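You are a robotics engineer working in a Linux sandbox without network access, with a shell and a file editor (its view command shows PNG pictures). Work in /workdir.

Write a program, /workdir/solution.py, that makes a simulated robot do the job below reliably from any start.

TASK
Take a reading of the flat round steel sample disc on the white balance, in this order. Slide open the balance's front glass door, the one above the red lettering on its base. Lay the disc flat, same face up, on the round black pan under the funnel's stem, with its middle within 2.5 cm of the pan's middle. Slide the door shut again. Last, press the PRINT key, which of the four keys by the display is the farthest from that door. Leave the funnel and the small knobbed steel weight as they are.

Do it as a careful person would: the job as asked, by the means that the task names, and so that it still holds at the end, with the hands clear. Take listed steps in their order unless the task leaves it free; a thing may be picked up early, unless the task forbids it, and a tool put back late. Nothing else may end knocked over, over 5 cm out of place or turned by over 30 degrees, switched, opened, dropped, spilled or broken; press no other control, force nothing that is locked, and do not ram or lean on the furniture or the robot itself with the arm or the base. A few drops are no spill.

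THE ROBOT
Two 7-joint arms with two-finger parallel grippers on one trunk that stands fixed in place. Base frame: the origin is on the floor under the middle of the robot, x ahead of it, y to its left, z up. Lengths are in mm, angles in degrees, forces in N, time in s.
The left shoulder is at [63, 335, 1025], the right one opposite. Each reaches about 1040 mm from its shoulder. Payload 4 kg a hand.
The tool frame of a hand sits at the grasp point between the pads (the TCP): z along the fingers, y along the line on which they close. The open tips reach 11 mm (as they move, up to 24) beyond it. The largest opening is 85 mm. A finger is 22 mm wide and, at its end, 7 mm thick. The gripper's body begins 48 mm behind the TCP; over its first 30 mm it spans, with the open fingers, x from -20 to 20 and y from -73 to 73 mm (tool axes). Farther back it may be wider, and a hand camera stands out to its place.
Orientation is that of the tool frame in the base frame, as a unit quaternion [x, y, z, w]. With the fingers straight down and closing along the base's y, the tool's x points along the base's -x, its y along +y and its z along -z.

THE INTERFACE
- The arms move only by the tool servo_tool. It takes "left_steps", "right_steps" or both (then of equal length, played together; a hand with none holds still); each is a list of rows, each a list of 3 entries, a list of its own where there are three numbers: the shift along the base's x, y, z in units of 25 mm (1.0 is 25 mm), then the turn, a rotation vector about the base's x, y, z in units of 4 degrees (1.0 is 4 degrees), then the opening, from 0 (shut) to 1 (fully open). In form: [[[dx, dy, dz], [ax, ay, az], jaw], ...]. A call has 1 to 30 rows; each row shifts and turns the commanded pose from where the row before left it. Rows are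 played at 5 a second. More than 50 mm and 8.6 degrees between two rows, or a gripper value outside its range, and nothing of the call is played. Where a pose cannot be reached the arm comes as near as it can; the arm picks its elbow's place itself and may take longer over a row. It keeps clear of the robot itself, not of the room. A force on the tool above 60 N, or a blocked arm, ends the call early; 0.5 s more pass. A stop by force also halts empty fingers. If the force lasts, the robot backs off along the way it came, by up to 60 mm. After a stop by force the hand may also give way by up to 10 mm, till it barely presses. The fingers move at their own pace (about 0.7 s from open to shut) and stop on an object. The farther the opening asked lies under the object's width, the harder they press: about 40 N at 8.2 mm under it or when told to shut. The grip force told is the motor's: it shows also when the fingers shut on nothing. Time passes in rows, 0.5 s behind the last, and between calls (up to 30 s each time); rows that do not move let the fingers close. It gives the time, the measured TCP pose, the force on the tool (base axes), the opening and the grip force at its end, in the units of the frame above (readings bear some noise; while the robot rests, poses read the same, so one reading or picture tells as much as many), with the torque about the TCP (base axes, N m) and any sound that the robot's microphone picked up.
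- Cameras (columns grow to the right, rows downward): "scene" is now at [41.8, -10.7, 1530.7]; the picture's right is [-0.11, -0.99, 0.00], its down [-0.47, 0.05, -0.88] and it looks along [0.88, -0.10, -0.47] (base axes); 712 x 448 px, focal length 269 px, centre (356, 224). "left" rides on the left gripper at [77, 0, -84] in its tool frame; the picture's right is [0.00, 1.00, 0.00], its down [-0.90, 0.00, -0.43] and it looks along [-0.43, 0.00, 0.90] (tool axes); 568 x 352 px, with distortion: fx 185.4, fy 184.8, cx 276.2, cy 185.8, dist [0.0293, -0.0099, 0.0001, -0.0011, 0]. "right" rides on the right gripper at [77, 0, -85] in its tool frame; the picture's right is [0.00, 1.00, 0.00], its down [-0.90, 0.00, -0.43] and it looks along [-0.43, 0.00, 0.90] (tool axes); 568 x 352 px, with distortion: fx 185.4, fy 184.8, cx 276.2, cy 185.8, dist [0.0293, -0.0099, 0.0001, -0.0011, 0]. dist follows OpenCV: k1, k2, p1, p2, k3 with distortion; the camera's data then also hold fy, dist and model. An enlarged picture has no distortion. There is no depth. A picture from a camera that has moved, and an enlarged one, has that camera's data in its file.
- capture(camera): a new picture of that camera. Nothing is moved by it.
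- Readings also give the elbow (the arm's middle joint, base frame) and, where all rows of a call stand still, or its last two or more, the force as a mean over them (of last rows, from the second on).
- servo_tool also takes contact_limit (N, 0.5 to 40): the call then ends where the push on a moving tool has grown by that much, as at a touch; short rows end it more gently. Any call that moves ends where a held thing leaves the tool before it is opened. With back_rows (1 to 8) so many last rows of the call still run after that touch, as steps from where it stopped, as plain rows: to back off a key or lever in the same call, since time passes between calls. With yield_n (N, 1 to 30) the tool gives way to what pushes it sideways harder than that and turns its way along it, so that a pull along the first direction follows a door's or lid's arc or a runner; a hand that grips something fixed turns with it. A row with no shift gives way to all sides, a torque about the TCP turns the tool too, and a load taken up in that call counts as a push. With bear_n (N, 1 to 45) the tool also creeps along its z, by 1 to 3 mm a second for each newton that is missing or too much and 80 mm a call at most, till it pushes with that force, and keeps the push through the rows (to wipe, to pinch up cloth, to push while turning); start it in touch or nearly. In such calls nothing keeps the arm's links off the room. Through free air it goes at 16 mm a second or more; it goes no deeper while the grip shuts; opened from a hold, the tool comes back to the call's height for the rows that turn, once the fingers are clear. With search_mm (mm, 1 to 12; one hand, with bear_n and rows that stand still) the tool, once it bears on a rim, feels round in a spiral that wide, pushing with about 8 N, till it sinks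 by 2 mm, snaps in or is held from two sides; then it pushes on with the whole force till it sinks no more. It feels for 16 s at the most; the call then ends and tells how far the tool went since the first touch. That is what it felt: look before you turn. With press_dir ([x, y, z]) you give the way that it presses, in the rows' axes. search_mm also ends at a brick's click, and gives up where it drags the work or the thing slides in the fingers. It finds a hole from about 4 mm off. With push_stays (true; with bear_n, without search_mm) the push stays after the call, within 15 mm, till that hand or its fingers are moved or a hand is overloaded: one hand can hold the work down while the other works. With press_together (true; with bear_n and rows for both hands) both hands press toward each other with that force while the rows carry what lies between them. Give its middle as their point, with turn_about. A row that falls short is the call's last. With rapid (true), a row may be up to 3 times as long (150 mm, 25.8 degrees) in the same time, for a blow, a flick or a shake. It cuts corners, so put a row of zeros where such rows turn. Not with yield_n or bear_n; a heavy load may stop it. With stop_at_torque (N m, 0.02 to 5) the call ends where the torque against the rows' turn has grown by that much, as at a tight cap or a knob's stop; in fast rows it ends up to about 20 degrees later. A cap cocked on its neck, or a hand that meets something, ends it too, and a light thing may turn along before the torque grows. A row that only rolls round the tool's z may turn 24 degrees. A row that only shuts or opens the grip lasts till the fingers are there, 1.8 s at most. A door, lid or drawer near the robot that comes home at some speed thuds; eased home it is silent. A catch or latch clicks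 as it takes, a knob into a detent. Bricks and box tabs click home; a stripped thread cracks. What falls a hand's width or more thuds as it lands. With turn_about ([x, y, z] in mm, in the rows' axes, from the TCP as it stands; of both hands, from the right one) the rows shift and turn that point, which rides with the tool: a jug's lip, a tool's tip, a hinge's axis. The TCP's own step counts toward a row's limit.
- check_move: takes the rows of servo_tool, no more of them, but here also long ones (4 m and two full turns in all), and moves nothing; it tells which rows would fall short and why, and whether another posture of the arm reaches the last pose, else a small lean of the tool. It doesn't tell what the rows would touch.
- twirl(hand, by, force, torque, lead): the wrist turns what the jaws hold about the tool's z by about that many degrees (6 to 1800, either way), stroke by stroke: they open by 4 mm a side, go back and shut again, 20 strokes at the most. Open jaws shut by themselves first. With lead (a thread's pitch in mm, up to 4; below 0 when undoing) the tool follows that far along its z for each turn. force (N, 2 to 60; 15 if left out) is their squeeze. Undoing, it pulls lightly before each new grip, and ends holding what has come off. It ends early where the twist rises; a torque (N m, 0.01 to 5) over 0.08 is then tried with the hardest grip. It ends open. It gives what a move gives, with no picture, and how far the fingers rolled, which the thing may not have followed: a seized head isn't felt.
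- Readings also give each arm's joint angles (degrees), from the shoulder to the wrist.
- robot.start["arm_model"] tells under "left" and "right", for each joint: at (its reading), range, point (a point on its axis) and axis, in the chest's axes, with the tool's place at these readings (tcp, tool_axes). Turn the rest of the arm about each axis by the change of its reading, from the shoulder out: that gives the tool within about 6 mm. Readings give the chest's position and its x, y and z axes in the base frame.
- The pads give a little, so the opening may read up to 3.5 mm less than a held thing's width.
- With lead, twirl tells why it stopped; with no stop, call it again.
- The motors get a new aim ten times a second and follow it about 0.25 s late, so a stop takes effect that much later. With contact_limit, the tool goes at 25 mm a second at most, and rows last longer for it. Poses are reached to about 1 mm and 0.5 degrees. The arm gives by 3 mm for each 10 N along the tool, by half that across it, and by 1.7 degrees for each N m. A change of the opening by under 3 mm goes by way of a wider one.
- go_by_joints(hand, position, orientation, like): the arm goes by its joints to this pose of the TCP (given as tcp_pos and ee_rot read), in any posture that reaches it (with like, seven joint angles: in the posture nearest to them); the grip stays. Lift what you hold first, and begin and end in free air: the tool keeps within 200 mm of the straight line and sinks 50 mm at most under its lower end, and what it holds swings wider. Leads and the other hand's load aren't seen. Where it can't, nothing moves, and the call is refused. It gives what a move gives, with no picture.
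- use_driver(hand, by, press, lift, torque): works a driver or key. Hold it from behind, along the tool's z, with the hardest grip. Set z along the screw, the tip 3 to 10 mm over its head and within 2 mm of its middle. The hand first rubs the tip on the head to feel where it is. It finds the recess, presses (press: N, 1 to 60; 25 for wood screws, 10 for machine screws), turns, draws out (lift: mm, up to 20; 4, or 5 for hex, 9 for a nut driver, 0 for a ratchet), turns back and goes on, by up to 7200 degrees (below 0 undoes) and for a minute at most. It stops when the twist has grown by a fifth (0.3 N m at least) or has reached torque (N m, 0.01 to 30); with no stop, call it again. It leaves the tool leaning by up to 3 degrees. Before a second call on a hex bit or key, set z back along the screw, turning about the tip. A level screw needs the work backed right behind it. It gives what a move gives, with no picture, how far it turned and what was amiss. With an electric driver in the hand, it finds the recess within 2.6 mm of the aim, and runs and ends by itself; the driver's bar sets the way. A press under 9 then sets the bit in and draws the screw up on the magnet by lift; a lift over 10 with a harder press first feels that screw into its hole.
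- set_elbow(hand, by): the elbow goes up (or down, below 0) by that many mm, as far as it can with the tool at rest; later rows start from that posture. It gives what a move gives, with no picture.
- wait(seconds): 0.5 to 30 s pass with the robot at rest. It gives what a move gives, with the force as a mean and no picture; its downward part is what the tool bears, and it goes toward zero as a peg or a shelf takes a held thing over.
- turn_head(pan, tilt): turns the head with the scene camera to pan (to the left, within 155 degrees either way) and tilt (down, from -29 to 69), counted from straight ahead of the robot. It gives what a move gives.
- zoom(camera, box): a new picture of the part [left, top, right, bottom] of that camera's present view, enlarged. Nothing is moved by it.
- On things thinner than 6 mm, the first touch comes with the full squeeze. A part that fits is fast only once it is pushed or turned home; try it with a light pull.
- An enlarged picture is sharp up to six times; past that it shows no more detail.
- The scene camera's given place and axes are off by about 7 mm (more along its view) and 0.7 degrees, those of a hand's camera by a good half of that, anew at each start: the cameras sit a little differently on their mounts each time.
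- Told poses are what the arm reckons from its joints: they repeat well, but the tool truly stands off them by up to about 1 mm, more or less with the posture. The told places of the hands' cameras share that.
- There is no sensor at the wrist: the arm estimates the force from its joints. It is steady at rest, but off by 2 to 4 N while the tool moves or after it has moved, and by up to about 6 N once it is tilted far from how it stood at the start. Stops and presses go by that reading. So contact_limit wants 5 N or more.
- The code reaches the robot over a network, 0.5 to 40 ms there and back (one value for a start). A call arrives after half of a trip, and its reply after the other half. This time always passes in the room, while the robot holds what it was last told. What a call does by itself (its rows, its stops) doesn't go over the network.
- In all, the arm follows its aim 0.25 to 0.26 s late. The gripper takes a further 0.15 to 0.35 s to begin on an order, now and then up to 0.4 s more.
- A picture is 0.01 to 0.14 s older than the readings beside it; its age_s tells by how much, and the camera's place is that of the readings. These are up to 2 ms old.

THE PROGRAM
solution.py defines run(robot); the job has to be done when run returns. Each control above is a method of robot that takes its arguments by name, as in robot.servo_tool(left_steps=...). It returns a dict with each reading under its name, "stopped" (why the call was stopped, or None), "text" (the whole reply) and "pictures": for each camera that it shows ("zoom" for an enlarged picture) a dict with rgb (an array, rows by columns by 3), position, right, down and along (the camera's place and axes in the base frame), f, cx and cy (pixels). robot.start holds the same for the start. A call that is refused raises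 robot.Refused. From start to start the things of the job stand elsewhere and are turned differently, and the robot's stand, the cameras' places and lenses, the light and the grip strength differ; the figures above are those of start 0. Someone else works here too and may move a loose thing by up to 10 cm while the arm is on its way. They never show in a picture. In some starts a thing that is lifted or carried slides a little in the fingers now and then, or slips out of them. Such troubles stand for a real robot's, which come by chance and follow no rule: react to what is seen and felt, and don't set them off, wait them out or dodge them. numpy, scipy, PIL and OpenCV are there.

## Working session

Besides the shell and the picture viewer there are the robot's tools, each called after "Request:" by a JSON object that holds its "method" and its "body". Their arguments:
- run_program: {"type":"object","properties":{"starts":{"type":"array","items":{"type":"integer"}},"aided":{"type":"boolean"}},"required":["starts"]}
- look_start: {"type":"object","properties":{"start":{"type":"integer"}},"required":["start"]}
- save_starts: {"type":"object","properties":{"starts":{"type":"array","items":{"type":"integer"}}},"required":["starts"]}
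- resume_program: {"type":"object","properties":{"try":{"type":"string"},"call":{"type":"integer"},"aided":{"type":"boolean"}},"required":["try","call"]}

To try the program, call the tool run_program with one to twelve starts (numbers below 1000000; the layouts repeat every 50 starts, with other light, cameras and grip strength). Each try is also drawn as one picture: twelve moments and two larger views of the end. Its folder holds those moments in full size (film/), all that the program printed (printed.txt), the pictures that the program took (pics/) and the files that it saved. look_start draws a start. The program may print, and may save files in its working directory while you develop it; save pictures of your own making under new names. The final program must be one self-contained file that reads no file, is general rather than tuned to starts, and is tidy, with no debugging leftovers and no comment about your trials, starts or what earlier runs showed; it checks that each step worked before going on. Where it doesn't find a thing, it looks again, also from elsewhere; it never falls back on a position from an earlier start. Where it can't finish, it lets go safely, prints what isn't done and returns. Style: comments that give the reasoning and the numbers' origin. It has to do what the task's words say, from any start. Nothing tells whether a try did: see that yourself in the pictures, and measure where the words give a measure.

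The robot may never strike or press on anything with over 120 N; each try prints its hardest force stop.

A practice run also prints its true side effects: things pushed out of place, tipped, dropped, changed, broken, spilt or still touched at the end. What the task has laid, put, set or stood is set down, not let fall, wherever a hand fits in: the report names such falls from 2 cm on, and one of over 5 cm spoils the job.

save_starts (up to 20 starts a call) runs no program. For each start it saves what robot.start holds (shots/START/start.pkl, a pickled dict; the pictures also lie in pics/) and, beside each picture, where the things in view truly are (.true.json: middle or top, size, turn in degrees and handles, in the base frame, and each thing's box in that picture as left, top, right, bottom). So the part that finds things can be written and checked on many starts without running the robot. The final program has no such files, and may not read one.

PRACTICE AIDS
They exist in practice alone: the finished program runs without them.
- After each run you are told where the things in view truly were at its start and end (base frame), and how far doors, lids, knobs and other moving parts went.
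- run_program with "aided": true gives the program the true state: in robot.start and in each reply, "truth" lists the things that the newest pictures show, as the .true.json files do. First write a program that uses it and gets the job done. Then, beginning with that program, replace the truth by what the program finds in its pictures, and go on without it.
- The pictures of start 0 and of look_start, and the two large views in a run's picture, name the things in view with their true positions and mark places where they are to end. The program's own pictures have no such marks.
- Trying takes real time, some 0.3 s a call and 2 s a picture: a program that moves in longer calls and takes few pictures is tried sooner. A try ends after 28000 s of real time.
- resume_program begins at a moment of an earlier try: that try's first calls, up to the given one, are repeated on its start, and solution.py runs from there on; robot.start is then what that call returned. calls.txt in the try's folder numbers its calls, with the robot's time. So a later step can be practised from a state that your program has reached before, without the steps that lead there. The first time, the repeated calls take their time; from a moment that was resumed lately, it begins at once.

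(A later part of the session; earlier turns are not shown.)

Request:
{"method": "run_program", "body": {"starts": [24,26,36,57,75,1,23,44,38,29,17,35], "aided": true}}

```text
start 24: the program ran to its end; ended at 184 s after 137 calls; force stops 0; side effects: none; picture: runs/012_start24/film.png
truly, at the start (base frame, mm): balance front door middle [792.0, 120.0, 1099.0], slid to 0.0 (shut 0.0, open 160.0); steel sample disc middle [624.0, -149.0, 914.0], turned -98.0 degrees; middle of the weighing pan top [875.0, 116.0, 1006.0], turned -90.0 degrees
truly, at the end (base frame, mm): balance front door middle [792.0, 120.0, 1099.0], slid to 0.0 (shut 0.0, open 160.0); steel sample disc middle [876.0, 115.0, 1010.0], turned -57.0 degrees; middle of the weighing pan top [875.0, 116.0, 1006.0], turned -90.0 degrees; balance print key middle [947.0, -55.0, 959.0], slid to -0.0 (shut 0.0, open 2.0); balance power key middle [827.0, -55.0, 959.0], slid to -0.0 (shut 0.0, open 2.0); balance tare key middle [867.0, -55.0, 959.0], slid to -0.0 (shut 0.0, open 2.0); balance calibrate key middle [907.0, -55.0, 959.0], slid to -0.0 (shut 0.0, open 2.0); analytical balance middle [887.0, 92.0, 1072.0], turned -90.0 degrees; weighing pan middle [887.0, 129.0, 998.0], slid to 0.2 (shut 0.0, open 3.0); balance far door middle [984.0, 116.0, 1089.0], slid to 0.0 (shut 0.0, open 160.0); steel check weight middle [630.0, -396.0, 930.0], turned -90.0 degrees; glass vial middle [1060.0, -178.0, 942.0], turned -90.0 degrees; glass vial middle [1060.0, -206.0, 942.0], turned -53.0 degrees; control pendant plug middle [525.0, 600.0, 922.0], turned -90.0 degrees; glass vial middle [1059.0, -235.0, 942.0], turned -16.0 degrees; glass vial middle [1093.0, -178.0,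 942.0], turned 21.0 degrees
truly, parts that move: balance front door slides from 0 (shut) to 160 (open) mm: 0 at the start, 0 to 160 on the way, 0 at the end; sample number dial turns from 0 (shut) to 180 (open) degrees: 0 at the start, 0 to 0 on the way, 0 at the end; red stop button slides from 0 (shut) to 5 (open) mm: 0 at the start, 0 to 0 on the way, 0 at the end; balance print key slides from 0 (shut) to 2 (open) mm: -0 at the start, -0 to -0 on the way, -0 at the end; balance power key slides from 0 (shut) to 2 (open) mm: -0 at the start, -0 to -0 on the way, -0 at the end; balance tare key slides from 0 (shut) to 2 (open) mm: -0 at the start, -0 to -0 on the way, -0 at the end; balance calibrate key slides from 0 (shut) to 2 (open) mm: -0 at the start, -0 to -0 on the way, -0 at the end; weighing pan slides from 0 (shut) to 3 (open) mm: 0 at the start, 0 to 0.3 on the way, 0.2 at the end
69.2 STOP load_disc/carry/move [-223.5, -143.9, 35.0] stopped in row 11 (right hand): the held thing left the tool; the comm
96.2 STOP load_disc/carry/move [-224.1, -146.4, 36.2] stopped in row 6 (right hand): the held thing left the tool; the comma
Done.

start 26: the program ran to its end; ended at 177 s after 122 calls; force stops 0; side effects: none; picture: runs/012_start26/film.png
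truly, at the start (base frame, mm): balance front door middle [792.0, 120.0, 1099.0], slid to 0.0 (shut 0.0, open 160.0); steel sample disc middle [725.0, -121.0, 914.0], turned 58.0 degrees; middle of the weighing pan top [875.0, 116.0, 1006.0], turned -90.0 degrees; steel check weight middle [630.0, -47.0, 930.0], turned -90.0 degrees
truly, at the end (base frame, mm): balance front door middle [792.0, 120.0, 1099.0], slid to 0.0 (shut 0.0, open 160.0); steel sample disc middle [876.0, 117.0, 1010.0], turned 91.0 degrees; middle of the weighing pan top [875.0, 116.0, 1006.0], turned -90.0 degrees; balance print key middle [947.0, -55.0, 959.0], slid to -0.0 (shut 0.0, open 2.0); balance power key middle [827.0, -55.0, 959.0], slid to -0.0 (shut 0.0, open 2.0); balance tare key middle [867.0, -55.0, 959.0], slid to -0.0 (shut 0.0, open 2.0); steel check weight middle [630.0, -47.0, 930.0], turned -90.0 degrees; balance calibrate key middle [907.0, -55.0, 959.0], slid to -0.0 (shut 0.0, open 2.0); analytical balance middle [887.0, 92.0, 1072.0], turned -90.0 degrees; weighing pan middle [887.0, 129.0, 998.0], slid to 0.2 (shut 0.0, open 3.0); balance far door middle [984.0, 117.0, 1089.0], slid to 0.0 (shut 0.0, open 160.0); glass vial middle [1060.0, -177.0, 942.0], turned -90.0 degrees; glass vial middle [1060.0, -206.0, 942.0], turned -53.0 degrees; control pendant plug middle [525.0, 600.0, 922.0], turned -90.0 degrees; glass vial middle [1059.0, -234.0, 942.0], turned -16.0 degrees; glass vial middle [1093.0, -178.0, 942.0], turned 21.0 degrees
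truly, parts that move: balance front door slides from 0 (shut) to 160 (open) mm: 0 at the start, 0 to 160 on the way, 0 at the end; sample number dial turns from 0 (shut) to 180 (open) degrees: 0 at the start, 0 to 0 on the way, 0 at the end; red stop button slides from 0 (shut) to 5 (open) mm: 0 at the start, 0 to 0 on the way, 0 at the end; balance print key slides from 0 (shut) to 2 (open) mm: -0 at the start, -0 to -0 on the way, -0 at the end; balance power key slides from 0 (shut) to 2 (open) mm: -0 at the start, -0 to -0 on the way, -0 at the end; balance tare key slides from 0 (shut) to 2 (open) mm: -0 at the start, -0 to -0 on the way, -0 at the end; balance calibrate key slides from 0 (shut) to 2 (open) mm: -0 at the start, -0 to -0 on the way, -0 at the end; weighing pan slides from 0 (shut) to 3 (open) mm: 0 at the start, 0 to 0.5 on the way, 0.2 at the end
Could not lay the disc on the pan: the disc lies with its label down.
Done.

start 36: the program ran to its end; ended at 133 s after 90 calls; force stops 0; side effects: none; picture: runs/012_start36/film.png
truly, at the start (base frame, mm): balance front door middle [792.0, 120.0, 1099.0], slid to 0.0 (shut 0.0, open 160.0); steel sample disc middle [578.0, -184.0, 914.0], turned 134.0 degrees; middle of the weighing pan top [875.0, 116.0, 1006.0], turned -90.0 degrees
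truly, at the end (base frame, mm): balance front door middle [792.0, 120.0, 1099.0], slid to 0.0 (shut 0.0, open 160.0); steel sample disc middle [875.0, 113.0, 1010.0], turned -165.0 degrees; middle of the weighing pan top [875.0, 116.0, 1006.0], turned -90.0 degrees; balance print key middle [947.0, -55.0, 959.0], slid to -0.0 (shut 0.0, open 2.0); balance power key middle [827.0, -55.0, 959.0], slid to -0.0 (shut 0.0, open 2.0); balance tare key middle [867.0, -55.0, 959.0], slid to -0.0 (shut 0.0, open 2.0); balance calibrate key middle [907.0, -55.0, 959.0], slid to -0.0 (shut 0.0, open 2.0); analytical balance middle [887.0, 92.0, 1072.0], turned -90.0 degrees; weighing pan middle [887.0, 129.0, 998.0], slid to 0.2 (shut 0.0, open 3.0); steel check weight middle [630.0, -364.0, 930.0], turned -90.0 degrees; balance far door middle [984.0, 116.0, 1089.0], slid to 0.0 (shut 0.0, open 160.0); glass vial middle [1060.0, -178.0, 942.0], turned -90.0 degrees; glass vial middle [1060.0, -206.0, 942.0], turned -53.0 degrees; glass vial middle [1059.0, -235.0, 942.0], turned -16.0 degrees; control pendant plug middle [525.0, 600.0, 922.0], turned -90.0 degrees; glass vial middle [1093.0, -178.0, 942.0], turned 21.0 degrees
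truly, parts that move: balance front door slides from 0 (shut) to 160 (open) mm: 0 at the start, 0 to 160 on the way, 0 at the end; sample number dial turns from 0 (shut) to 180 (open) degrees: 0 at the start, 0 to 0 on the way, 0 at the end; red stop button slides from 0 (shut) to 5 (open) mm: 0 at the start, 0 to 0 on the way, 0 at the end; balance print key slides from 0 (shut) to 2 (open) mm: -0 at the start, -0 to -0 on the way, -0 at the end; balance power key slides from 0 (shut) to 2 (open) mm: -0 at the start, -0 to -0 on the way, -0 at the end; balance tare key slides from 0 (shut) to 2 (open) mm: -0 at the start, -0 to -0 on the way, -0 at the end; balance calibrate key slides from 0 (shut) to 2 (open) mm: -0 at the start, -0 to -0 on the way, -0 at the end; weighing pan slides from 0 (shut) to 3 (open) mm: 0 at the start, 0 to 0.5 on the way, 0.2 at the end
Done.

start 57: the program ran to its end; ended at 177 s after 110 calls; force stops 0; side effects: none; picture: runs/012_start57/film.png
truly, at the start (base frame, mm): balance front door middle [842.0, 170.0, 1099.0], slid to 0.0 (shut 0.0, open 160.0); steel sample disc middle [708.0, -232.0, 914.0], turned 84.0 degrees; balance print key middle [997.0, -5.0, 959.0], slid to -0.0 (shut 0.0, open 2.0)
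truly, at the end (base frame, mm): balance front door middle [842.0, 170.0, 1099.0], slid to 0.0 (shut 0.0, open 160.0); steel sample disc middle [927.0, 164.0, 1010.0], turned 114.0 degrees; middle of the weighing pan top [925.0, 166.0, 1006.0], turned -90.0 degrees; balance print key middle [997.0, -5.0, 959.0], slid to -0.0 (shut 0.0, open 2.0); balance power key middle [877.0, -5.0, 959.0], slid to -0.0 (shut 0.0, open 2.0); steel check weight middle [768.0, -150.0, 930.0], turned -90.0 degrees; balance tare key middle [917.0, -5.0, 959.0], slid to -0.0 (shut 0.0, open 2.0); balance calibrate key middle [957.0, -5.0, 959.0], slid to -0.0 (shut 0.0, open 2.0); analytical balance middle [937.0, 142.0, 1072.0], turned -90.0 degrees; weighing pan middle [937.0, 179.0, 998.0], slid to 0.2 (shut 0.0, open 3.0); balance far door middle [1034.0, 166.0, 1089.0], slid to 0.0 (shut 0.0, open 160.0); glass vial middle [1110.0, -128.0, 942.0], turned -90.0 degrees; glass vial middle [1110.0, -156.0, 942.0], turned -53.0 degrees; glass vial middle [1109.0, -185.0, 942.0], turned -16.0 degrees; glass vial middle [1143.0, -128.0, 942.0], turned 21.0 degrees; glass vial middle [1142.0, -157.0, 942.0], turned 58.0 degrees
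truly, parts that move: balance front door slides from 0 (shut) to 160 (open) mm: 0 at the start, 0 to 160 on the way, 0 at the end; balance print key slides from 0 (shut) to 2 (open) mm: -0 at the start, -0 to 1.5 on the way, -0 at the end; sample number dial turns from 0 (shut) to 180 (open) degrees: 0 at the start, 0 to 0 on the way, 0 at the end; balance power key slides from 0 (shut) to 2 (open) mm: -0 at the start, -0 to -0 on the way, -0 at the end; balance tare key slides from 0 (shut) to 2 (open) mm: -0 at the start, -0 to -0 on the way, -0 at the end; balance calibrate key slides from 0 (shut) to 2 (open) mm: -0 at the start, -0 to -0 on the way, -0 at the end; weighing pan slides from 0 (shut) to 3 (open) mm: 0 at the start, 0 to 0.3 on the way, 0.2 at the end; balance far door slides from 0 (shut) to 160 (open) mm: 0 at the start, 0 to 0 on the way, 0 at the end
Done.

start 75: the program ran to its end; ended at 132 s after 90 calls; force stops 0; side effects: none; picture: runs/012_start75/film.png
truly, at the start (base frame, mm): balance front door middle [792.0, 120.0, 1099.0], slid to 0.0 (shut 0.0, open 160.0); steel sample disc middle [681.0, -113.0, 914.0], turned -46.0 degrees; middle of the weighing pan top [875.0, 116.0, 1006.0], turned -90.0 degrees; balance print key middle [947.0, -55.0, 959.0], slid to -0.0 (shut 0.0, open 2.0); steel check weight middle [630.0, -319.0, 930.0], turned -90.0 degrees
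truly, at the end (base frame, mm): balance front door middle [792.0, 120.0, 1099.0], slid to 0.0 (shut 0.0, open 160.0); steel sample disc middle [875.0, 114.0, 1010.0], turned -15.0 degrees; middle of the weighing pan top [875.0, 116.0, 1006.0], turned -90.0 degrees; balance print key middle [947.0, -55.0, 959.0], slid to -0.0 (shut 0.0, open 2.0); balance power key middle [827.0, -55.0, 959.0], slid to -0.0 (shut 0.0, open 2.0); balance tare key middle [867.0, -55.0, 959.0], slid to -0.0 (shut 0.0, open 2.0); balance calibrate key middle [907.0, -55.0, 959.0], slid to -0.0 (shut 0.0, open 2.0); analytical balance middle [887.0, 92.0, 1072.0], turned -90.0 degrees; steel check weight middle [630.0, -319.0, 930.0], turned -90.0 degrees; weighing pan middle [887.0, 129.0, 998.0], slid to 0.2 (shut 0.0, open 3.0); balance far door middle [984.0, 116.0, 1089.0], slid to 0.0 (shut 0.0, open 160.0); glass vial middle [1060.0, -178.0, 942.0], turned -90.0 degrees; glass vial middle [1060.0, -206.0, 942.0], turned -53.0 degrees; glass vial middle [1059.0, -235.0, 942.0], turned -16.0 degrees; control pendant plug middle [525.0, 600.0, 922.0], turned -90.0 degrees; glass vial middle [1093.0, -178.0, 942.0], turned 21.0 degrees
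truly, parts that move: balance front door slides from 0 (shut) to 160 (open) mm: 0 at the start, 0 to 160 on the way, 0 at the end; balance print key slides from 0 (shut) to 2 (open) mm: -0 at the start, -0 to 1.5 on the way, -0 at the end; sample number dial turns from 0 (shut) to 180 (open) degrees: 0 at the start, 0 to 0 on the way, 0 at the end; balance power key slides from 0 (shut) to 2 (open) mm: -0 at the start, -0 to -0 on the way, -0 at the end; balance tare key slides from 0 (shut) to 2 (open) mm: -0 at the start, -0 to -0 on the way, -0 at the end; balance calibrate key slides from 0 (shut) to 2 (open) mm: -0 at the start, -0 to -0 on the way, -0 at the end; weighing pan slides from 0 (shut) to 3 (open) mm: 0 at the start, 0 to 0.3 on the way, 0.2 at the end; balance far door slides from 0 (shut) to 160 (open) mm: 0 at the start, 0 to 0 on the way, 0 at the end
Done.

start 1: the program ran to its end; ended at 171 s after 123 calls; force stops 0; side effects: none; picture: runs/012_start1/film.png
truly, at the start (base frame, mm): balance front door middle [492.0, 120.0, 1099.0], slid to 0.0 (shut 0.0, open 160.0); steel sample disc middle [218.0, -47.0, 914.0], turned -98.0 degrees; middle of the weighing pan top [575.0, 116.0, 1006.0], turned -90.0 degrees; balance print key middle [647.0, -55.0, 959.0], slid to -0.0 (shut 0.0, open 2.0); balance power key middle [527.0, -55.0, 959.0], slid to -0.0 (shut 0.0, open 2.0); steel check weight middle [284.0, -200.0, 930.0], turned -90.0 degrees; balance tare key middle [567.0, -55.0, 959.0], slid to -0.0 (shut 0.0, open 2.0); weighing pan middle [587.0, 129.0, 998.0], slid to 0.0 (shut 0.0, open 3.0); analytical balance cord middle [428.0, 352.0, 919.0]; analytical balance middle [587.0, 92.0, 1072.0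], turned -90.0 degrees; balance data plug middle [542.0, 274.0, 941.0], turned -90.0 degrees; balance calibrate key middle [607.0, -55.0, 959.0], slid to -0.0 (shut 0.0, open 2.0); analytical balance plug middle [445.0, 420.0, 922.0], turned -90.0 degrees; red stop button middle [387.0, 555.0, 1117.0], slid to 0.0 (shut 0.0, open 5.0); balance far door middle [684.0, 117.0, 1089.0], slid to 0.0 (shut 0.0, open 160.0); grey data lead middle [546.0, 406.0, 920.0]
truly, at the end (base frame, mm): balance front door middle [492.0, 120.0, 1099.0], slid to 0.0 (shut 0.0, open 160.0); steel sample disc middle [576.0, 115.0, 1010.0], turned -54.0 degrees; middle of the weighing pan top [575.0, 116.0, 1006.0], turned -90.0 degrees; balance power key middle [527.0, -55.0, 959.0], slid to -0.0 (shut 0.0, open 2.0); steel check weight middle [284.0, -200.0, 930.0], turned -90.0 degrees; analytical balance middle [587.0, 92.0, 1072.0], turned -90.0 degrees; weighing pan middle [587.0, 129.0, 998.0], slid to 0.2 (shut 0.0, open 3.0); acrylic cabinet door middle [558.0, -682.0, 1163.0], turned to 0.0 degrees (shut 0.0, open 100.0); balance far door middle [684.0, 117.0, 1089.0], slid to 0.0 (shut 0.0, open 160.0); balance data plug middle [542.0, 274.0, 941.0], turned -90.0 degrees; black vial rack middle [841.0, -207.0, 923.0], turned -91.0 degrees; glass vial middle [858.0, -179.0, 942.0], turned -117.0 degrees; glass vial middle [857.0, -208.0, 942.0], turned -80.0 degrees; glass vial middle [857.0, -236.0, 942.0], turned -43.0 degrees
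truly, parts that move: balance front door slides from 0 (shut) to 160 (open) mm: 0 at the start, 0 to 160 on the way, 0 at the end; balance print key slides from 0 (shut) to 2 (open) mm: -0 at the start, -0 to 1.5 on the way, -0 at the end; balance power key slides from 0 (shut) to 2 (open) mm: -0 at the start, -0 to -0 on the way, -0 at the end; balance tare key slides from 0 (shut) to 2 (open) mm: -0 at the start, -0 to -0 on the way, -0 at the end; weighing pan slides from 0 (shut) to 3 (open) mm: 0 at the start, 0 to 0.3 on the way, 0.2 at the end; balance calibrate key slides from 0 (shut) to 2 (open) mm: -0 at the start, -0 to -0 on the way, -0 at the end; red stop button slides from 0 (shut) to 5 (open) mm: 0 at the start, 0 to 0 on the way, 0 at the end; balance far door slides from 0 (shut) to 160 (open) mm: 0 at the start, 0 to 0 on the way, 0 at the end
Done.

start 23: the program ran to its end; ended at 191 s after 143 calls; force stops 0; side effects: none; picture: runs/012_start23/film.png
truly, at the start (base frame, mm): balance front door middle [492.0, 120.0, 1099.0], slid to 0.0 (shut 0.0, open 160.0); steel sample disc middle [188.0, 62.0, 914.0], turned -103.0 degrees; middle of the weighing pan top [575.0, 116.0, 1006.0], turned -90.0 degrees; balance print key middle [647.0, -55.0, 959.0], slid to -0.0 (shut 0.0, open 2.0); steel check weight middle [363.0, -200.0, 930.0], turned -90.0 degrees; balance power key middle [527.0, -55.0, 959.0], slid to -0.0 (shut 0.0, open 2.0); balance tare key middle [567.0, -55.0, 959.0], slid to -0.0 (shut 0.0, open 2.0); analytical balance cord middle [428.0, 352.0, 919.0]; weighing pan middle [587.0, 129.0, 998.0], slid to 0.0 (shut 0.0, open 3.0); balance data plug middle [542.0, 274.0, 941.0], turned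 -90.0 degrees; analytical balance middle [587.0, 92.0, 1072.0], turned -90.0 degrees; balance calibrate key middle [607.0, -55.0, 959.0], slid to -0.0 (shut 0.0, open 2.0); analytical balance plug middle [445.0, 420.0, 922.0], turned -90.0 degrees; red stop button middle [387.0, 555.0, 1117.0], slid to 0.0 (shut 0.0, open 5.0); balance far door middle [684.0, 117.0, 1089.0], slid to 0.0 (shut 0.0, open 160.0); grey data lead middle [546.0, 406.0, 920.0]
truly, at the end (base frame, mm): balance front door middle [492.0, 120.0, 1099.0], slid to 0.0 (shut 0.0, open 160.0); steel sample disc middle [576.0, 115.0, 1010.0], turned -154.0 degrees; middle of the weighing pan top [575.0, 116.0, 1006.0], turned -90.0 degrees; balance print key middle [647.0, -55.0, 959.0], slid to -0.0 (shut 0.0, open 2.0); balance power key middle [527.0, -55.0, 959.0], slid to -0.0 (shut 0.0, open 2.0); balance tare key middle [567.0, -55.0, 959.0], slid to -0.0 (shut 0.0, open 2.0); steel check weight middle [363.0, -200.0, 930.0], turned -90.0 degrees; balance calibrate key middle [607.0, -55.0, 959.0], slid to -0.0 (shut 0.0, open 2.0); analytical balance middle [587.0, 92.0, 1072.0], turned -90.0 degrees; weighing pan middle [587.0, 129.0, 998.0], slid to 0.2 (shut 0.0, open 3.0); acrylic cabinet door middle [558.0, -682.0, 1163.0], turned to 0.0 degrees (shut 0.0, open 100.0); balance far door middle [684.0, 117.0, 1089.0], slid to 0.0 (shut 0.0, open 160.0); glass vial middle [760.0, -178.0, 942.0], turned -90.0 degrees; glass vial middle [760.0, -206.0, 942.0], turned -53.0 degrees; glass vial middle [759.0, -235.0, 942.0], turned -16.0 degrees; glass vial middle [793.0, -178.0, 942.0], turned 21.0 degrees
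truly, parts that move: balance front door slides from 0 (shut) to 160 (open) mm: 0 at the start, 0 to 160 on the way, 0 at the end; balance print key slides from 0 (shut) to 2 (open) mm: -0 at the start, -0 to 1.5 on the way, -0 at the end; balance power key slides from 0 (shut) to 2 (open) mm: -0 at the start, -0 to -0 on the way, -0 at the end; balance tare key slides from 0 (shut) to 2 (open) mm: -0 at the start, -0 to -0 on the way, -0 at the end; weighing pan slides from 0 (shut) to 3 (open) mm: 0 at the start, 0 to 0.3 on the way, 0.2 at the end; balance calibrate key slides from 0 (shut) to 2 (open) mm: -0 at the start, -0 to -0 on the way, -0 at the end; red stop button slides from 0 (shut) to 5 (open) mm: 0 at the start, 0 to 0 on the way, 0 at the end; balance far door slides from 0 (shut) to 160 (open) mm: 0 at the start, 0 to 0 on the way, 0 at the end
Done.

start 44: the program ran to its end; ended at 169 s after 125 calls; force stops 0; side effects: none; picture: runs/012_start44/film.png
truly, at the start (base frame, mm): balance front door middle [492.0, 120.0, 1099.0], slid to 0.0 (shut 0.0, open 160.0); steel sample disc middle [214.0, 14.0, 914.0], turned -75.0 degrees; middle of the weighing pan top [575.0, 116.0, 1006.0], turned -90.0 degrees; balance print key middle [647.0, -55.0, 959.0], slid to -0.0 (shut 0.0, open 2.0); balance power key middle [527.0, -55.0, 959.0], slid to -0.0 (shut 0.0, open 2.0); balance tare key middle [567.0, -55.0, 959.0], slid to -0.0 (shut 0.0, open 2.0); weighing pan middle [587.0, 129.0, 998.0], slid to 0.0 (shut 0.0, open 3.0); analytical balance middle [587.0, 92.0, 1072.0], turned -90.0 degrees; balance calibrate key middle [607.0, -55.0, 959.0], slid to -0.0 (shut 0.0, open 2.0); balance data plug middle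 [542.0, 274.0, 941.0], turned -90.0 degrees; analytical balance cord middle [428.0, 352.0, 919.0]; balance far door middle [684.0, 117.0, 1089.0], slid to 0.0 (shut 0.0, open 160.0); steel check weight middle [330.0, -334.0, 930.0], turned -90.0 degrees; analytical balance plug middle [445.0, 420.0, 922.0], turned -90.0 degrees; red stop button middle [387.0, 555.0, 1117.0], slid to 0.0 (shut 0.0, open 5.0); grey data lead middle [546.0, 406.0, 920.0]
truly, at the end (base frame, mm): balance front door middle [492.0, 120.0, 1099.0], slid to 0.0 (shut 0.0, open 160.0); steel sample disc middle [577.0, 114.0, 1010.0], turned -32.0 degrees; balance power key middle [527.0, -55.0, 959.0], slid to -0.0 (shut 0.0, open 2.0); analytical balance middle [587.0, 92.0, 1072.0], turned -90.0 degrees; weighing pan middle [587.0, 129.0, 998.0], slid to 0.2 (shut 0.0, open 3.0); acrylic cabinet door middle [558.0, -682.0, 1163.0], turned to 0.0 degrees (shut 0.0, open 100.0); steel check weight middle [330.0, -334.0, 930.0], turned -90.0 degrees; balance far door middle [684.0, 117.0, 1089.0], slid to 0.0 (shut 0.0, open 160.0); balance data plug middle [542.0, 274.0, 941.0], turned -90.0 degrees; black vial rack middle [841.0, -207.0, 923.0], turned -91.0 degrees
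truly, parts that move: balance front door slides from 0 (shut) to 160 (open) mm: 0 at the start, 0 to 160 on the way, 0 at the end; balance print key slides from 0 (shut) to 2 (open) mm: -0 at the start, -0 to -0 on the way, -0 at the end; balance power key slides from 0 (shut) to 2 (open) mm: -0 at the start, -0 to -0 on the way, -0 at the end; balance tare key slides from 0 (shut) to 2 (open) mm: -0 at the start, -0 to -0 on the way, -0 at the end; weighing pan slides from 0 (shut) to 3 (open) mm: 0 at the start, 0 to 0.3 on the way, 0.2 at the end; balance calibrate key slides from 0 (shut) to 2 (open) mm: -0 at the start, -0 to -0 on the way, -0 at the end; balance far door slides from 0 (shut) to 160 (open) mm: 0 at the start, 0 to 0 on the way, 0 at the end; red stop button slides from 0 (shut) to 5 (open) mm: 0 at the start, 0 to 0 on the way, 0 at the end
Done.

start 38: the program ran to its end; ended at 128 s after 92 calls; force stops 0; side effects: none; picture: runs/012_start38/film.png
truly, at the start (base frame, mm): balance front door middle [642.0, 70.0, 1099.0], slid to 0.0 (shut 0.0, open 160.0); steel sample disc middle [383.0, 174.0, 914.0], turned -4.0 degrees; middle of the weighing pan top [725.0, 66.0, 1006.0], turned -90.0 degrees; steel check weight middle [480.0, -86.0, 930.0], turned -90.0 degrees; red stop button middle [537.0, 505.0, 1117.0], slid to 0.0 (shut 0.0, open 5.0); analytical balance cord middle [578.0, 302.0, 919.0]; balance power key middle [677.0, -105.0, 959.0], slid to -0.0 (shut 0.0, open 2.0); analytical balance plug middle [595.0, 370.0, 922.0], turned -90.0 degrees; balance tare key middle [717.0, -105.0, 959.0], slid to -0.0 (shut 0.0, open 2.0); balance data plug middle [692.0, 224.0, 941.0], turned -90.0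 degrees
truly, at the end (base frame, mm): balance front door middle [642.0, 70.0, 1099.0], slid to 0.0 (shut 0.0, open 160.0); steel sample disc middle [727.0, 64.0, 1010.0], turned -7.0 degrees; middle of the weighing pan top [725.0, 66.0, 1006.0], turned -90.0 degrees; balance print key middle [797.0, -105.0, 959.0], slid to -0.0 (shut 0.0, open 2.0); balance power key middle [677.0, -105.0, 959.0], slid to -0.0 (shut 0.0, open 2.0); balance tare key middle [717.0, -105.0, 959.0], slid to -0.0 (shut 0.0, open 2.0); balance calibrate key middle [757.0, -105.0, 959.0], slid to -0.0 (shut 0.0, open 2.0); steel check weight middle [480.0, -86.0, 930.0], turned -90.0 degrees; sample number dial middle [495.0, 597.0, 1050.0], turned to 0.0 degrees (shut 0.0, open 180.0); analytical balance middle [737.0, 42.0, 1072.0], turned -90.0 degrees; red stop button middle [537.0, 505.0, 1117.0], slid to 0.0 (shut 0.0, open 5.0); weighing pan middle [737.0, 79.0, 998.0], slid to 0.2 (shut 0.0, open 3.0); control pendant plug middle [375.0, 550.0, 922.0], turned -90.0 degrees; control pendant cord middle [397.0, 532.0, 919.0]; balance far door middle [834.0, 66.0, 1089.0], slid to 0.0 (shut 0.0, open 160.0); glass vial middle [910.0, -228.0, 942.0], turned -90.0 degrees
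truly, parts that move: balance front door slides from 0 (shut) to 160 (open) mm: 0 at the start, 0 to 160 on the way, 0 at the end; red stop button slides from 0 (shut) to 5 (open) mm: 0 at the start, 0 to 0 on the way, 0 at the end; balance power key slides from 0 (shut) to 2 (open) mm: -0 at the start, -0 to -0 on the way, -0 at the end; balance tare key slides from 0 (shut) to 2 (open) mm: -0 at the start, -0 to -0 on the way, -0 at the end; sample number dial turns from 0 (shut) to 180 (open) degrees: 0 at the start, 0 to 0 on the way, 0 at the end; balance print key slides from 0 (shut) to 2 (open) mm: -0 at the start, -0 to -0 on the way, -0 at the end; balance calibrate key slides from 0 (shut) to 2 (open) mm: -0 at the start, -0 to -0 on the way, -0 at the end; weighing pan slides from 0 (shut) to 3 (open) mm: 0 at the start, 0 to 0.4 on the way, 0.2 at the end
Done.

start 29: the program ran to its end; ended at 301 s after 245 calls; force stops 0; side effects: none; picture: runs/012_start29/film.png
truly, at the start (base frame, mm): balance front door middle [542.0, 70.0, 1099.0], slid to 0.0 (shut 0.0, open 160.0); steel sample disc middle [480.0, 133.0, 914.0], turned -166.0 degrees; middle of the weighing pan top [625.0, 66.0, 1006.0], turned -90.0 degrees; balance print key middle [697.0, -105.0, 959.0], slid to -0.0 (shut 0.0, open 2.0); steel check weight middle [458.0, -250.0, 930.0], turned -90.0 degrees; balance power key middle [577.0, -105.0, 959.0], slid to -0.0 (shut 0.0, open 2.0); analytical balance cord middle [478.0, 302.0, 919.0]; balance tare key middle [617.0, -105.0, 959.0], slid to -0.0 (shut 0.0, open 2.0); weighing pan middle [637.0, 79.0, 998.0], slid to 0.0 (shut 0.0, open 3.0); balance data plug middle [592.0, 224.0, 941.0],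 turned -90.0 degrees; analytical balance middle [637.0, 42.0, 1072.0], turned -90.0 degrees; red stop button middle [437.0, 505.0, 1117.0], slid to 0.0 (shut 0.0, open 5.0); analytical balance plug middle [495.0, 370.0, 922.0], turned -90.0 degrees; balance calibrate key middle [657.0, -105.0, 959.0], slid to -0.0 (shut 0.0, open 2.0); balance far door middle [734.0, 67.0, 1089.0], slid to 0.0 (shut 0.0, open 160.0); grey data lead middle [596.0, 356.0, 920.0]
truly, at the end (base frame, mm): balance front door middle [542.0, 230.0, 1099.0], slid to 160.0 (shut 0.0, open 160.0); steel sample disc middle [537.0, 65.0, 986.0], turned -158.0 degrees; middle of the weighing pan top [625.0, 66.0, 1006.0], turned -90.0 degrees; balance print key middle [697.0, -105.0, 959.0], slid to -0.0 (shut 0.0, open 2.0); weighing pan middle [637.0, 79.0, 998.0], slid to 0.0 (shut 0.0, open 3.0); analytical balance middle [637.0, 42.0, 1072.0], turned -90.0 degrees; balance power key middle [577.0, -105.0, 959.0], slid to -0.0 (shut 0.0, open 2.0); balance data plug middle [592.0, 224.0, 941.0], turned -90.0 degrees; balance tare key middle [617.0, -105.0, 959.0], slid to -0.0 (shut 0.0, open 2.0); balance far door middle [734.0, 67.0, 1089.0], slid to 0.0 (shut 0.0, open 160.0); balance calibrate key middle [657.0, -105.0, 959.0], slid to -0.0 (shut 0.0, open 2.0); analytical balance cord middle [478.0, 302.0, 919.0]; analytical balance plug middle [495.0, 370.0, 922.0], turned -90.0 degrees; steel check weight middle [458.0, -250.0, 930.0], turned -90.0 degrees; grey data lead middle [596.0, 356.0, 920.0]; acrylic cabinet door middle [608.0, -732.0, 1163.0], turned to 0.0 degrees (shut 0.0, open 100.0)
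truly, parts that move: balance front door slides from 0 (shut) to 160 (open) mm: 0 at the start, 0 to 160 on the way, 160 at the end; balance print key slides from 0 (shut) to 2 (open) mm: -0 at the start, -0 to -0 on the way, -0 at the end; balance power key slides from 0 (shut) to 2 (open) mm: -0 at the start, -0 to -0 on the way, -0 at the end; balance tare key slides from 0 (shut) to 2 (open) mm: -0 at the start, -0 to -0 on the way, -0 at the end; weighing pan slides from 0 (shut) to 3 (open) mm: 0 at the start, 0 to 0 on the way, 0 at the end; red stop button slides from 0 (shut) to 5 (open) mm: 0 at the start, 0 to 0 on the way, 0 at the end; balance calibrate key slides from 0 (shut) to 2 (open) mm: -0 at the start, -0 to -0 on the way, -0 at the end; balance far door slides from 0 (shut) to 160 (open) mm: 0 at the start, 0 to 0 on the way, 0 at the end
69.3 STOP put_on_pan/carry/move [-77.0, -16.2, 126.4] stopped in row 8 (right hand): the held thing left the tool; the comma
Could not lay the disc on the pan: the disc was not found.
Could not lay the disc on the pan: the disc was not found.
Could not lay the disc on the pan: the disc was not found.
Not done: lay the disc on the pan, shut the door, press PRINT.

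start 17: the program ran to its end; ended at 179 s after 124 calls; force stops 0; side effects: none; picture: runs/012_start17/film.png
truly, at the start (base frame, mm): balance front door middle [542.0, 120.0, 1099.0], slid to 0.0 (shut 0.0, open 160.0); steel sample disc middle [487.0, -294.0, 914.0], turned -150.0 degrees; middle of the weighing pan top [625.0, 116.0, 1006.0], turned -90.0 degrees; balance print key middle [697.0, -55.0, 959.0], slid to -0.0 (shut 0.0, open 2.0); steel check weight middle [380.0, -317.0, 930.0], turned -90.0 degrees; balance power key middle [577.0, -55.0, 959.0], slid to -0.0 (shut 0.0, open 2.0); weighing pan middle [637.0, 129.0, 998.0], slid to 0.0 (shut 0.0, open 3.0); analytical balance middle [637.0, 92.0, 1072.0], turned -90.0 degrees; balance tare key middle [617.0, -55.0, 959.0], slid to -0.0 (shut 0.0, open 2.0); balance data plug middle [592.0, 274.0, 941.0], turned -90.0 degrees; analytical balance cord middle [478.0, 352.0, 919.0]; balance far door middle [734.0, 117.0, 1089.0], slid to 0.0 (shut 0.0, open 160.0); balance calibrate key middle [657.0, -55.0, 959.0], slid to -0.0 (shut 0.0, open 2.0); analytical balance plug middle [495.0, 420.0, 922.0], turned -90.0 degrees; red stop button middle [437.0, 555.0, 1117.0], slid to 0.0 (shut 0.0, open 5.0)
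truly, at the end (base frame, mm): balance front door middle [542.0, 120.0, 1099.0], slid to 0.0 (shut 0.0, open 160.0); steel sample disc middle [626.0, 116.0, 1010.0], turned -74.0 degrees; balance print key middle [697.0, -55.0, 959.0], slid to -0.0 (shut 0.0, open 2.0); analytical balance middle [637.0, 92.0, 1072.0], turned -90.0 degrees; steel check weight middle [380.0, -317.0, 930.0], turned -90.0 degrees; weighing pan middle [637.0, 129.0, 998.0], slid to 0.2 (shut 0.0, open 3.0); balance far door middle [734.0, 117.0, 1089.0], slid to 0.0 (shut 0.0, open 160.0); acrylic cabinet door middle [608.0, -682.0, 1163.0], turned to 0.0 degrees (shut 0.0, open 100.0); glass vial middle [810.0, -178.0, 942.0], turned -90.0 degrees; glass vial middle [810.0, -206.0, 942.0], turned -53.0 degrees; glass vial middle [843.0, -178.0, 942.0], turned 21.0 degrees; glass vial middle [842.0, -235.0, 942.0], turned 95.0 degrees; glass vial middle [875.0, -179.0, 942.0], turned 132.0 degrees; balance data plug middle [592.0, 274.0, 941.0], turned -90.0 degrees; glass vial middle [875.0, -207.0, 942.0], turned 169.0 degrees; glass vial middle [874.0, -236.0, 942.0], turned -154.0 degrees
truly, parts that move: balance front door slides from 0 (shut) to 160 (open) mm: 0 at the start, 0 to 160 on the way, 0 at the end; balance print key slides from 0 (shut) to 2 (open) mm: -0 at the start, -0 to 1.5 on the way, -0 at the end; balance power key slides from 0 (shut) to 2 (open) mm: -0 at the start, -0 to -0 on the way, -0 at the end; weighing pan slides from 0 (shut) to 3 (open) mm: 0 at the start, 0 to 0.3 on the way, 0.2 at the end; balance tare key slides from 0 (shut) to 2 (open) mm: -0 at the start, -0 to -0 on the way, -0 at the end; balance far door slides from 0 (shut) to 160 (open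) mm: 0 at the start, 0 to 0 on the way, 0 at the end; balance calibrate key slides from 0 (shut) to 2 (open) mm: -0 at the start, -0 to -0 on the way, -0 at the end; red stop button slides from 0 (shut) to 5 (open) mm: 0 at the start, 0 to 0 on the way, 0 at the end
72.2 STOP load_disc/back_off/move [-176.0, -412.6, 54.9] stopped in row 3 (right hand): the held thing left the tool; the comma
Could not lay the disc on the pan: the right hand was stopped: stopped in row 3 (right hand): the held thing left the tool; the commanded pose is now the measured one.
Done.

start 35: the program ran to its end; ended at 148 s after 109 calls; force stops 0; side effects: none; picture: runs/012_start35/film.png
truly, at the start (base frame, mm): balance front door middle [542.0, 70.0, 1099.0], slid to 0.0 (shut 0.0, open 160.0); steel sample disc middle [471.0, 27.0, 914.0], turned -44.0 degrees; middle of the weighing pan top [625.0, 66.0, 1006.0], turned -90.0 degrees; balance print key middle [697.0, -105.0, 959.0], slid to -0.0 (shut 0.0, open 2.0); steel check weight middle [380.0, -113.0, 930.0], turned -90.0 degrees; analytical balance cord middle [478.0, 302.0, 919.0]; balance power key middle [577.0, -105.0, 959.0], slid to -0.0 (shut 0.0, open 2.0); red stop button middle [437.0, 505.0, 1117.0], slid to 0.0 (shut 0.0, open 5.0); balance data plug middle [592.0, 224.0, 941.0], turned -90.0 degrees; balance tare key middle [617.0, -105.0, 959.0], slid to -0.0 (shut 0.0, open 2.0); analytical balance plug middle [495.0, 370.0, 922.0], turned -90.0 degrees; weighing pan middle [637.0, 79.0, 998.0], slid to 0.0 (shut 0.0, open 3.0); analytical balance middle [637.0, 42.0, 1072.0], turned -90.0 degrees; balance calibrate key middle [657.0, -105.0, 959.0], slid to -0.0 (shut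 0.0, open 2.0); grey data lead middle [596.0, 356.0, 920.0]; balance far door middle [734.0, 67.0, 1089.0], slid to 0.0 (shut 0.0, open 160.0)
truly, at the end (base frame, mm): balance front door middle [542.0, 70.0, 1099.0], slid to 0.0 (shut 0.0, open 160.0); steel sample disc middle [627.0, 65.0, 1010.0], turned -9.0 degrees; middle of the weighing pan top [625.0, 66.0, 1006.0], turned -90.0 degrees; balance print key middle [697.0, -105.0, 959.0], slid to -0.0 (shut 0.0, open 2.0); balance power key middle [577.0, -105.0, 959.0], slid to -0.0 (shut 0.0, open 2.0); balance tare key middle [617.0, -105.0, 959.0], slid to -0.0 (shut 0.0, open 2.0); red stop button middle [437.0, 505.0, 1117.0], slid to 0.0 (shut 0.0, open 5.0); steel check weight middle [380.0, -113.0, 930.0], turned -90.0 degrees; sample number dial middle [395.0, 597.0, 1050.0], turned to 0.0 degrees (shut 0.0, open 180.0); balance calibrate key middle [657.0, -105.0, 959.0], slid to -0.0 (shut 0.0, open 2.0); analytical balance middle [637.0, 42.0, 1072.0], turned -90.0 degrees; weighing pan middle [637.0, 79.0, 998.0], slid to 0.2 (shut 0.0, open 3.0); control pendant plug middle [275.0, 550.0, 922.0], turned -90.0 degrees; control pendant cord middle [297.0, 532.0, 919.0]; balance far door middle [734.0, 67.0, 1089.0], slid to 0.0 (shut 0.0, open 160.0); control pendant middle [535.0, 612.0, 1020.0], turned -74.0 degrees
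truly, parts that move: balance front door slides from 0 (shut) to 160 (open) mm: 0 at the start, 0 to 160 on the way, 0 at the end; balance print key slides from 0 (shut) to 2 (open) mm: -0 at the start, -0 to -0 on the way, -0 at the end; balance power key slides from 0 (shut) to 2 (open) mm: -0 at the start, -0 to -0 on the way, -0 at the end; red stop button slides from 0 (shut) to 5 (open) mm: 0 at the start, 0 to 0 on the way, 0 at the end; balance tare key slides from 0 (shut) to 2 (open) mm: -0 at the start, -0 to -0 on the way, -0 at the end; weighing pan slides from 0 (shut) to 3 (open) mm: 0 at the start, 0 to 0.4 on the way, 0.2 at the end; balance calibrate key slides from 0 (shut) to 2 (open) mm: -0 at the start, -0 to -0 on the way, -0 at the end; balance far door slides from 0 (shut) to 160 (open) mm: 0 at the start, 0 to 0 on the way, 0 at the end
62.8 STOP load_disc/back_off/move [-175.4, -14.8, 36.0] stopped in row 1 (right hand): the held thing left the tool; the comma
Could not lay the disc on the pan: the right hand was stopped: stopped in row 1 (right hand): the held thing left the tool; the commanded pose is now the measured one.
Done.
```

```bash
cd /workdir; for d in runs/012_*; do echo "== $d"; grep -E "press_print (l|r) " $d/log.txt | cut -c1-230; done; echo; grep -c thud runs/012_*/log.txt; grep thud runs/012_*/log.txt | cut -c1-200
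```

```text
== runs/012_start1
121 167.5 _run_module_as_main/_run_code/press_print l 8 [53.2, -191.3, 73.7] F [-2.0, -2.1, 2.6] w 0.0 J [40, 47, -20, 63, 62, 68, -70] click 
== runs/012_start17
122 175.2 _run_module_as_main/_run_code/press_print l 8 [48.5, -191.6, 72.9] F [0.3, -4.2, 5.5] w 0.0 J [42, 50, -16, 61, 68, 65, -75] click 
== runs/012_start23
141 187.7 _run_module_as_main/_run_code/press_print l 8 [53.4, -191.7, 73.8] F [-0.1, -0.4, 2.2] w 0.0 J [36, 49, -29, 62, 67, 72, -71] click 
== runs/012_start24
135 179.8 _run_module_as_main/_run_code/press_print r 8 [48.2, -192.0, 70.8] F [1.6, -1.4, 3.4] w 0.0 J [6, 61, -29, 48, 54, 21, -53] click 
== runs/012_start26
120 173.0 _run_module_as_main/_run_code/press_print r 8 [48.1, -192.4, 72.3] F [0.1, -1.5, 2.3] w 0.0 J [9, 60, -21, 48, 44, 19, -48] click 
== runs/012_start29
== runs/012_start35
107 144.6 _run_module_as_main/_run_code/press_print r 8 [58.0, -192.1, 74.6] F [-0.1, 0.4, 6.1] w 0.0 J [6, 32, -15, 84, 8, 30, -27] click 
== runs/012_start36
88 129.7 _run_module_as_main/_run_code/press_print r 8 [47.7, -192.1, 70.5] F [-0.8, 1.9, 3.9] w 0.0 J [6, 61, -31, 48, 60, 22, -56] click 
== runs/012_start38
90 124.3 _run_module_as_main/_run_code/press_print r 8 [58.0, -192.2, 74.2] F [-1.0, 0.9, 3.1] w 0.0 J [0, 48, -33, 59, 28, 44, -34] click 
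== runs/012_start44
123 165.4 _run_module_as_main/_run_code/press_print l 8 [53.3, -191.3, 75.0] F [-0.6, -0.3, 4.0] w 0.0 J [36, 49, -29, 63, 67, 72, -72] click 
== runs/012_start57
108 173.3 _run_module_as_main/_run_code/press_print r 8 [45.6, -194.1, 69.2] F [2.5, -2.0, 1.4] w 0.0 J [30, 71, 48, 35, 103, -24, -164] click 
== runs/012_start75
88 128.0 _run_module_as_main/_run_code/press_print r 8 [47.7, -193.1, 71.2] F [-1.1, -0.1, 0.2] w 0.0 J [7, 60, -26, 49, 50, 20, -51] click 

runs/012_start1/log.txt:1
runs/012_start17/log.txt:0
runs/012_start23/log.txt:0
runs/012_start24/log.txt:1
runs/012_start26/log.txt:0
runs/012_start29/log.txt:0
runs/012_start35/log.txt:0
runs/012_start36/log.txt:0
runs/012_start38/log.txt:0
runs/012_start44/log.txt:0
runs/012_start57/log.txt:0
runs/012_start75/log.txt:0
runs/012_start1/log.txt:102 139.6 slide_door/touch r 30 [-125.2, -100.2, 160.1] F [-1.6, 3.3, -0.6] w 23.9 J [53, 22, -23, 112, 87, 68, -128] thud stopped in row 19 (right hand): the force on the tool
runs/012_start24/log.txt:124 166.2 slide_door/touch r 30 [-126.1, -99.7, 160.3] F [3.2, 1.3, 1.4] w 24.4 J [53, 41, 23, 77, 67, 24, -96] thud stopped in row 22 (right hand): the force on the tool chan
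```

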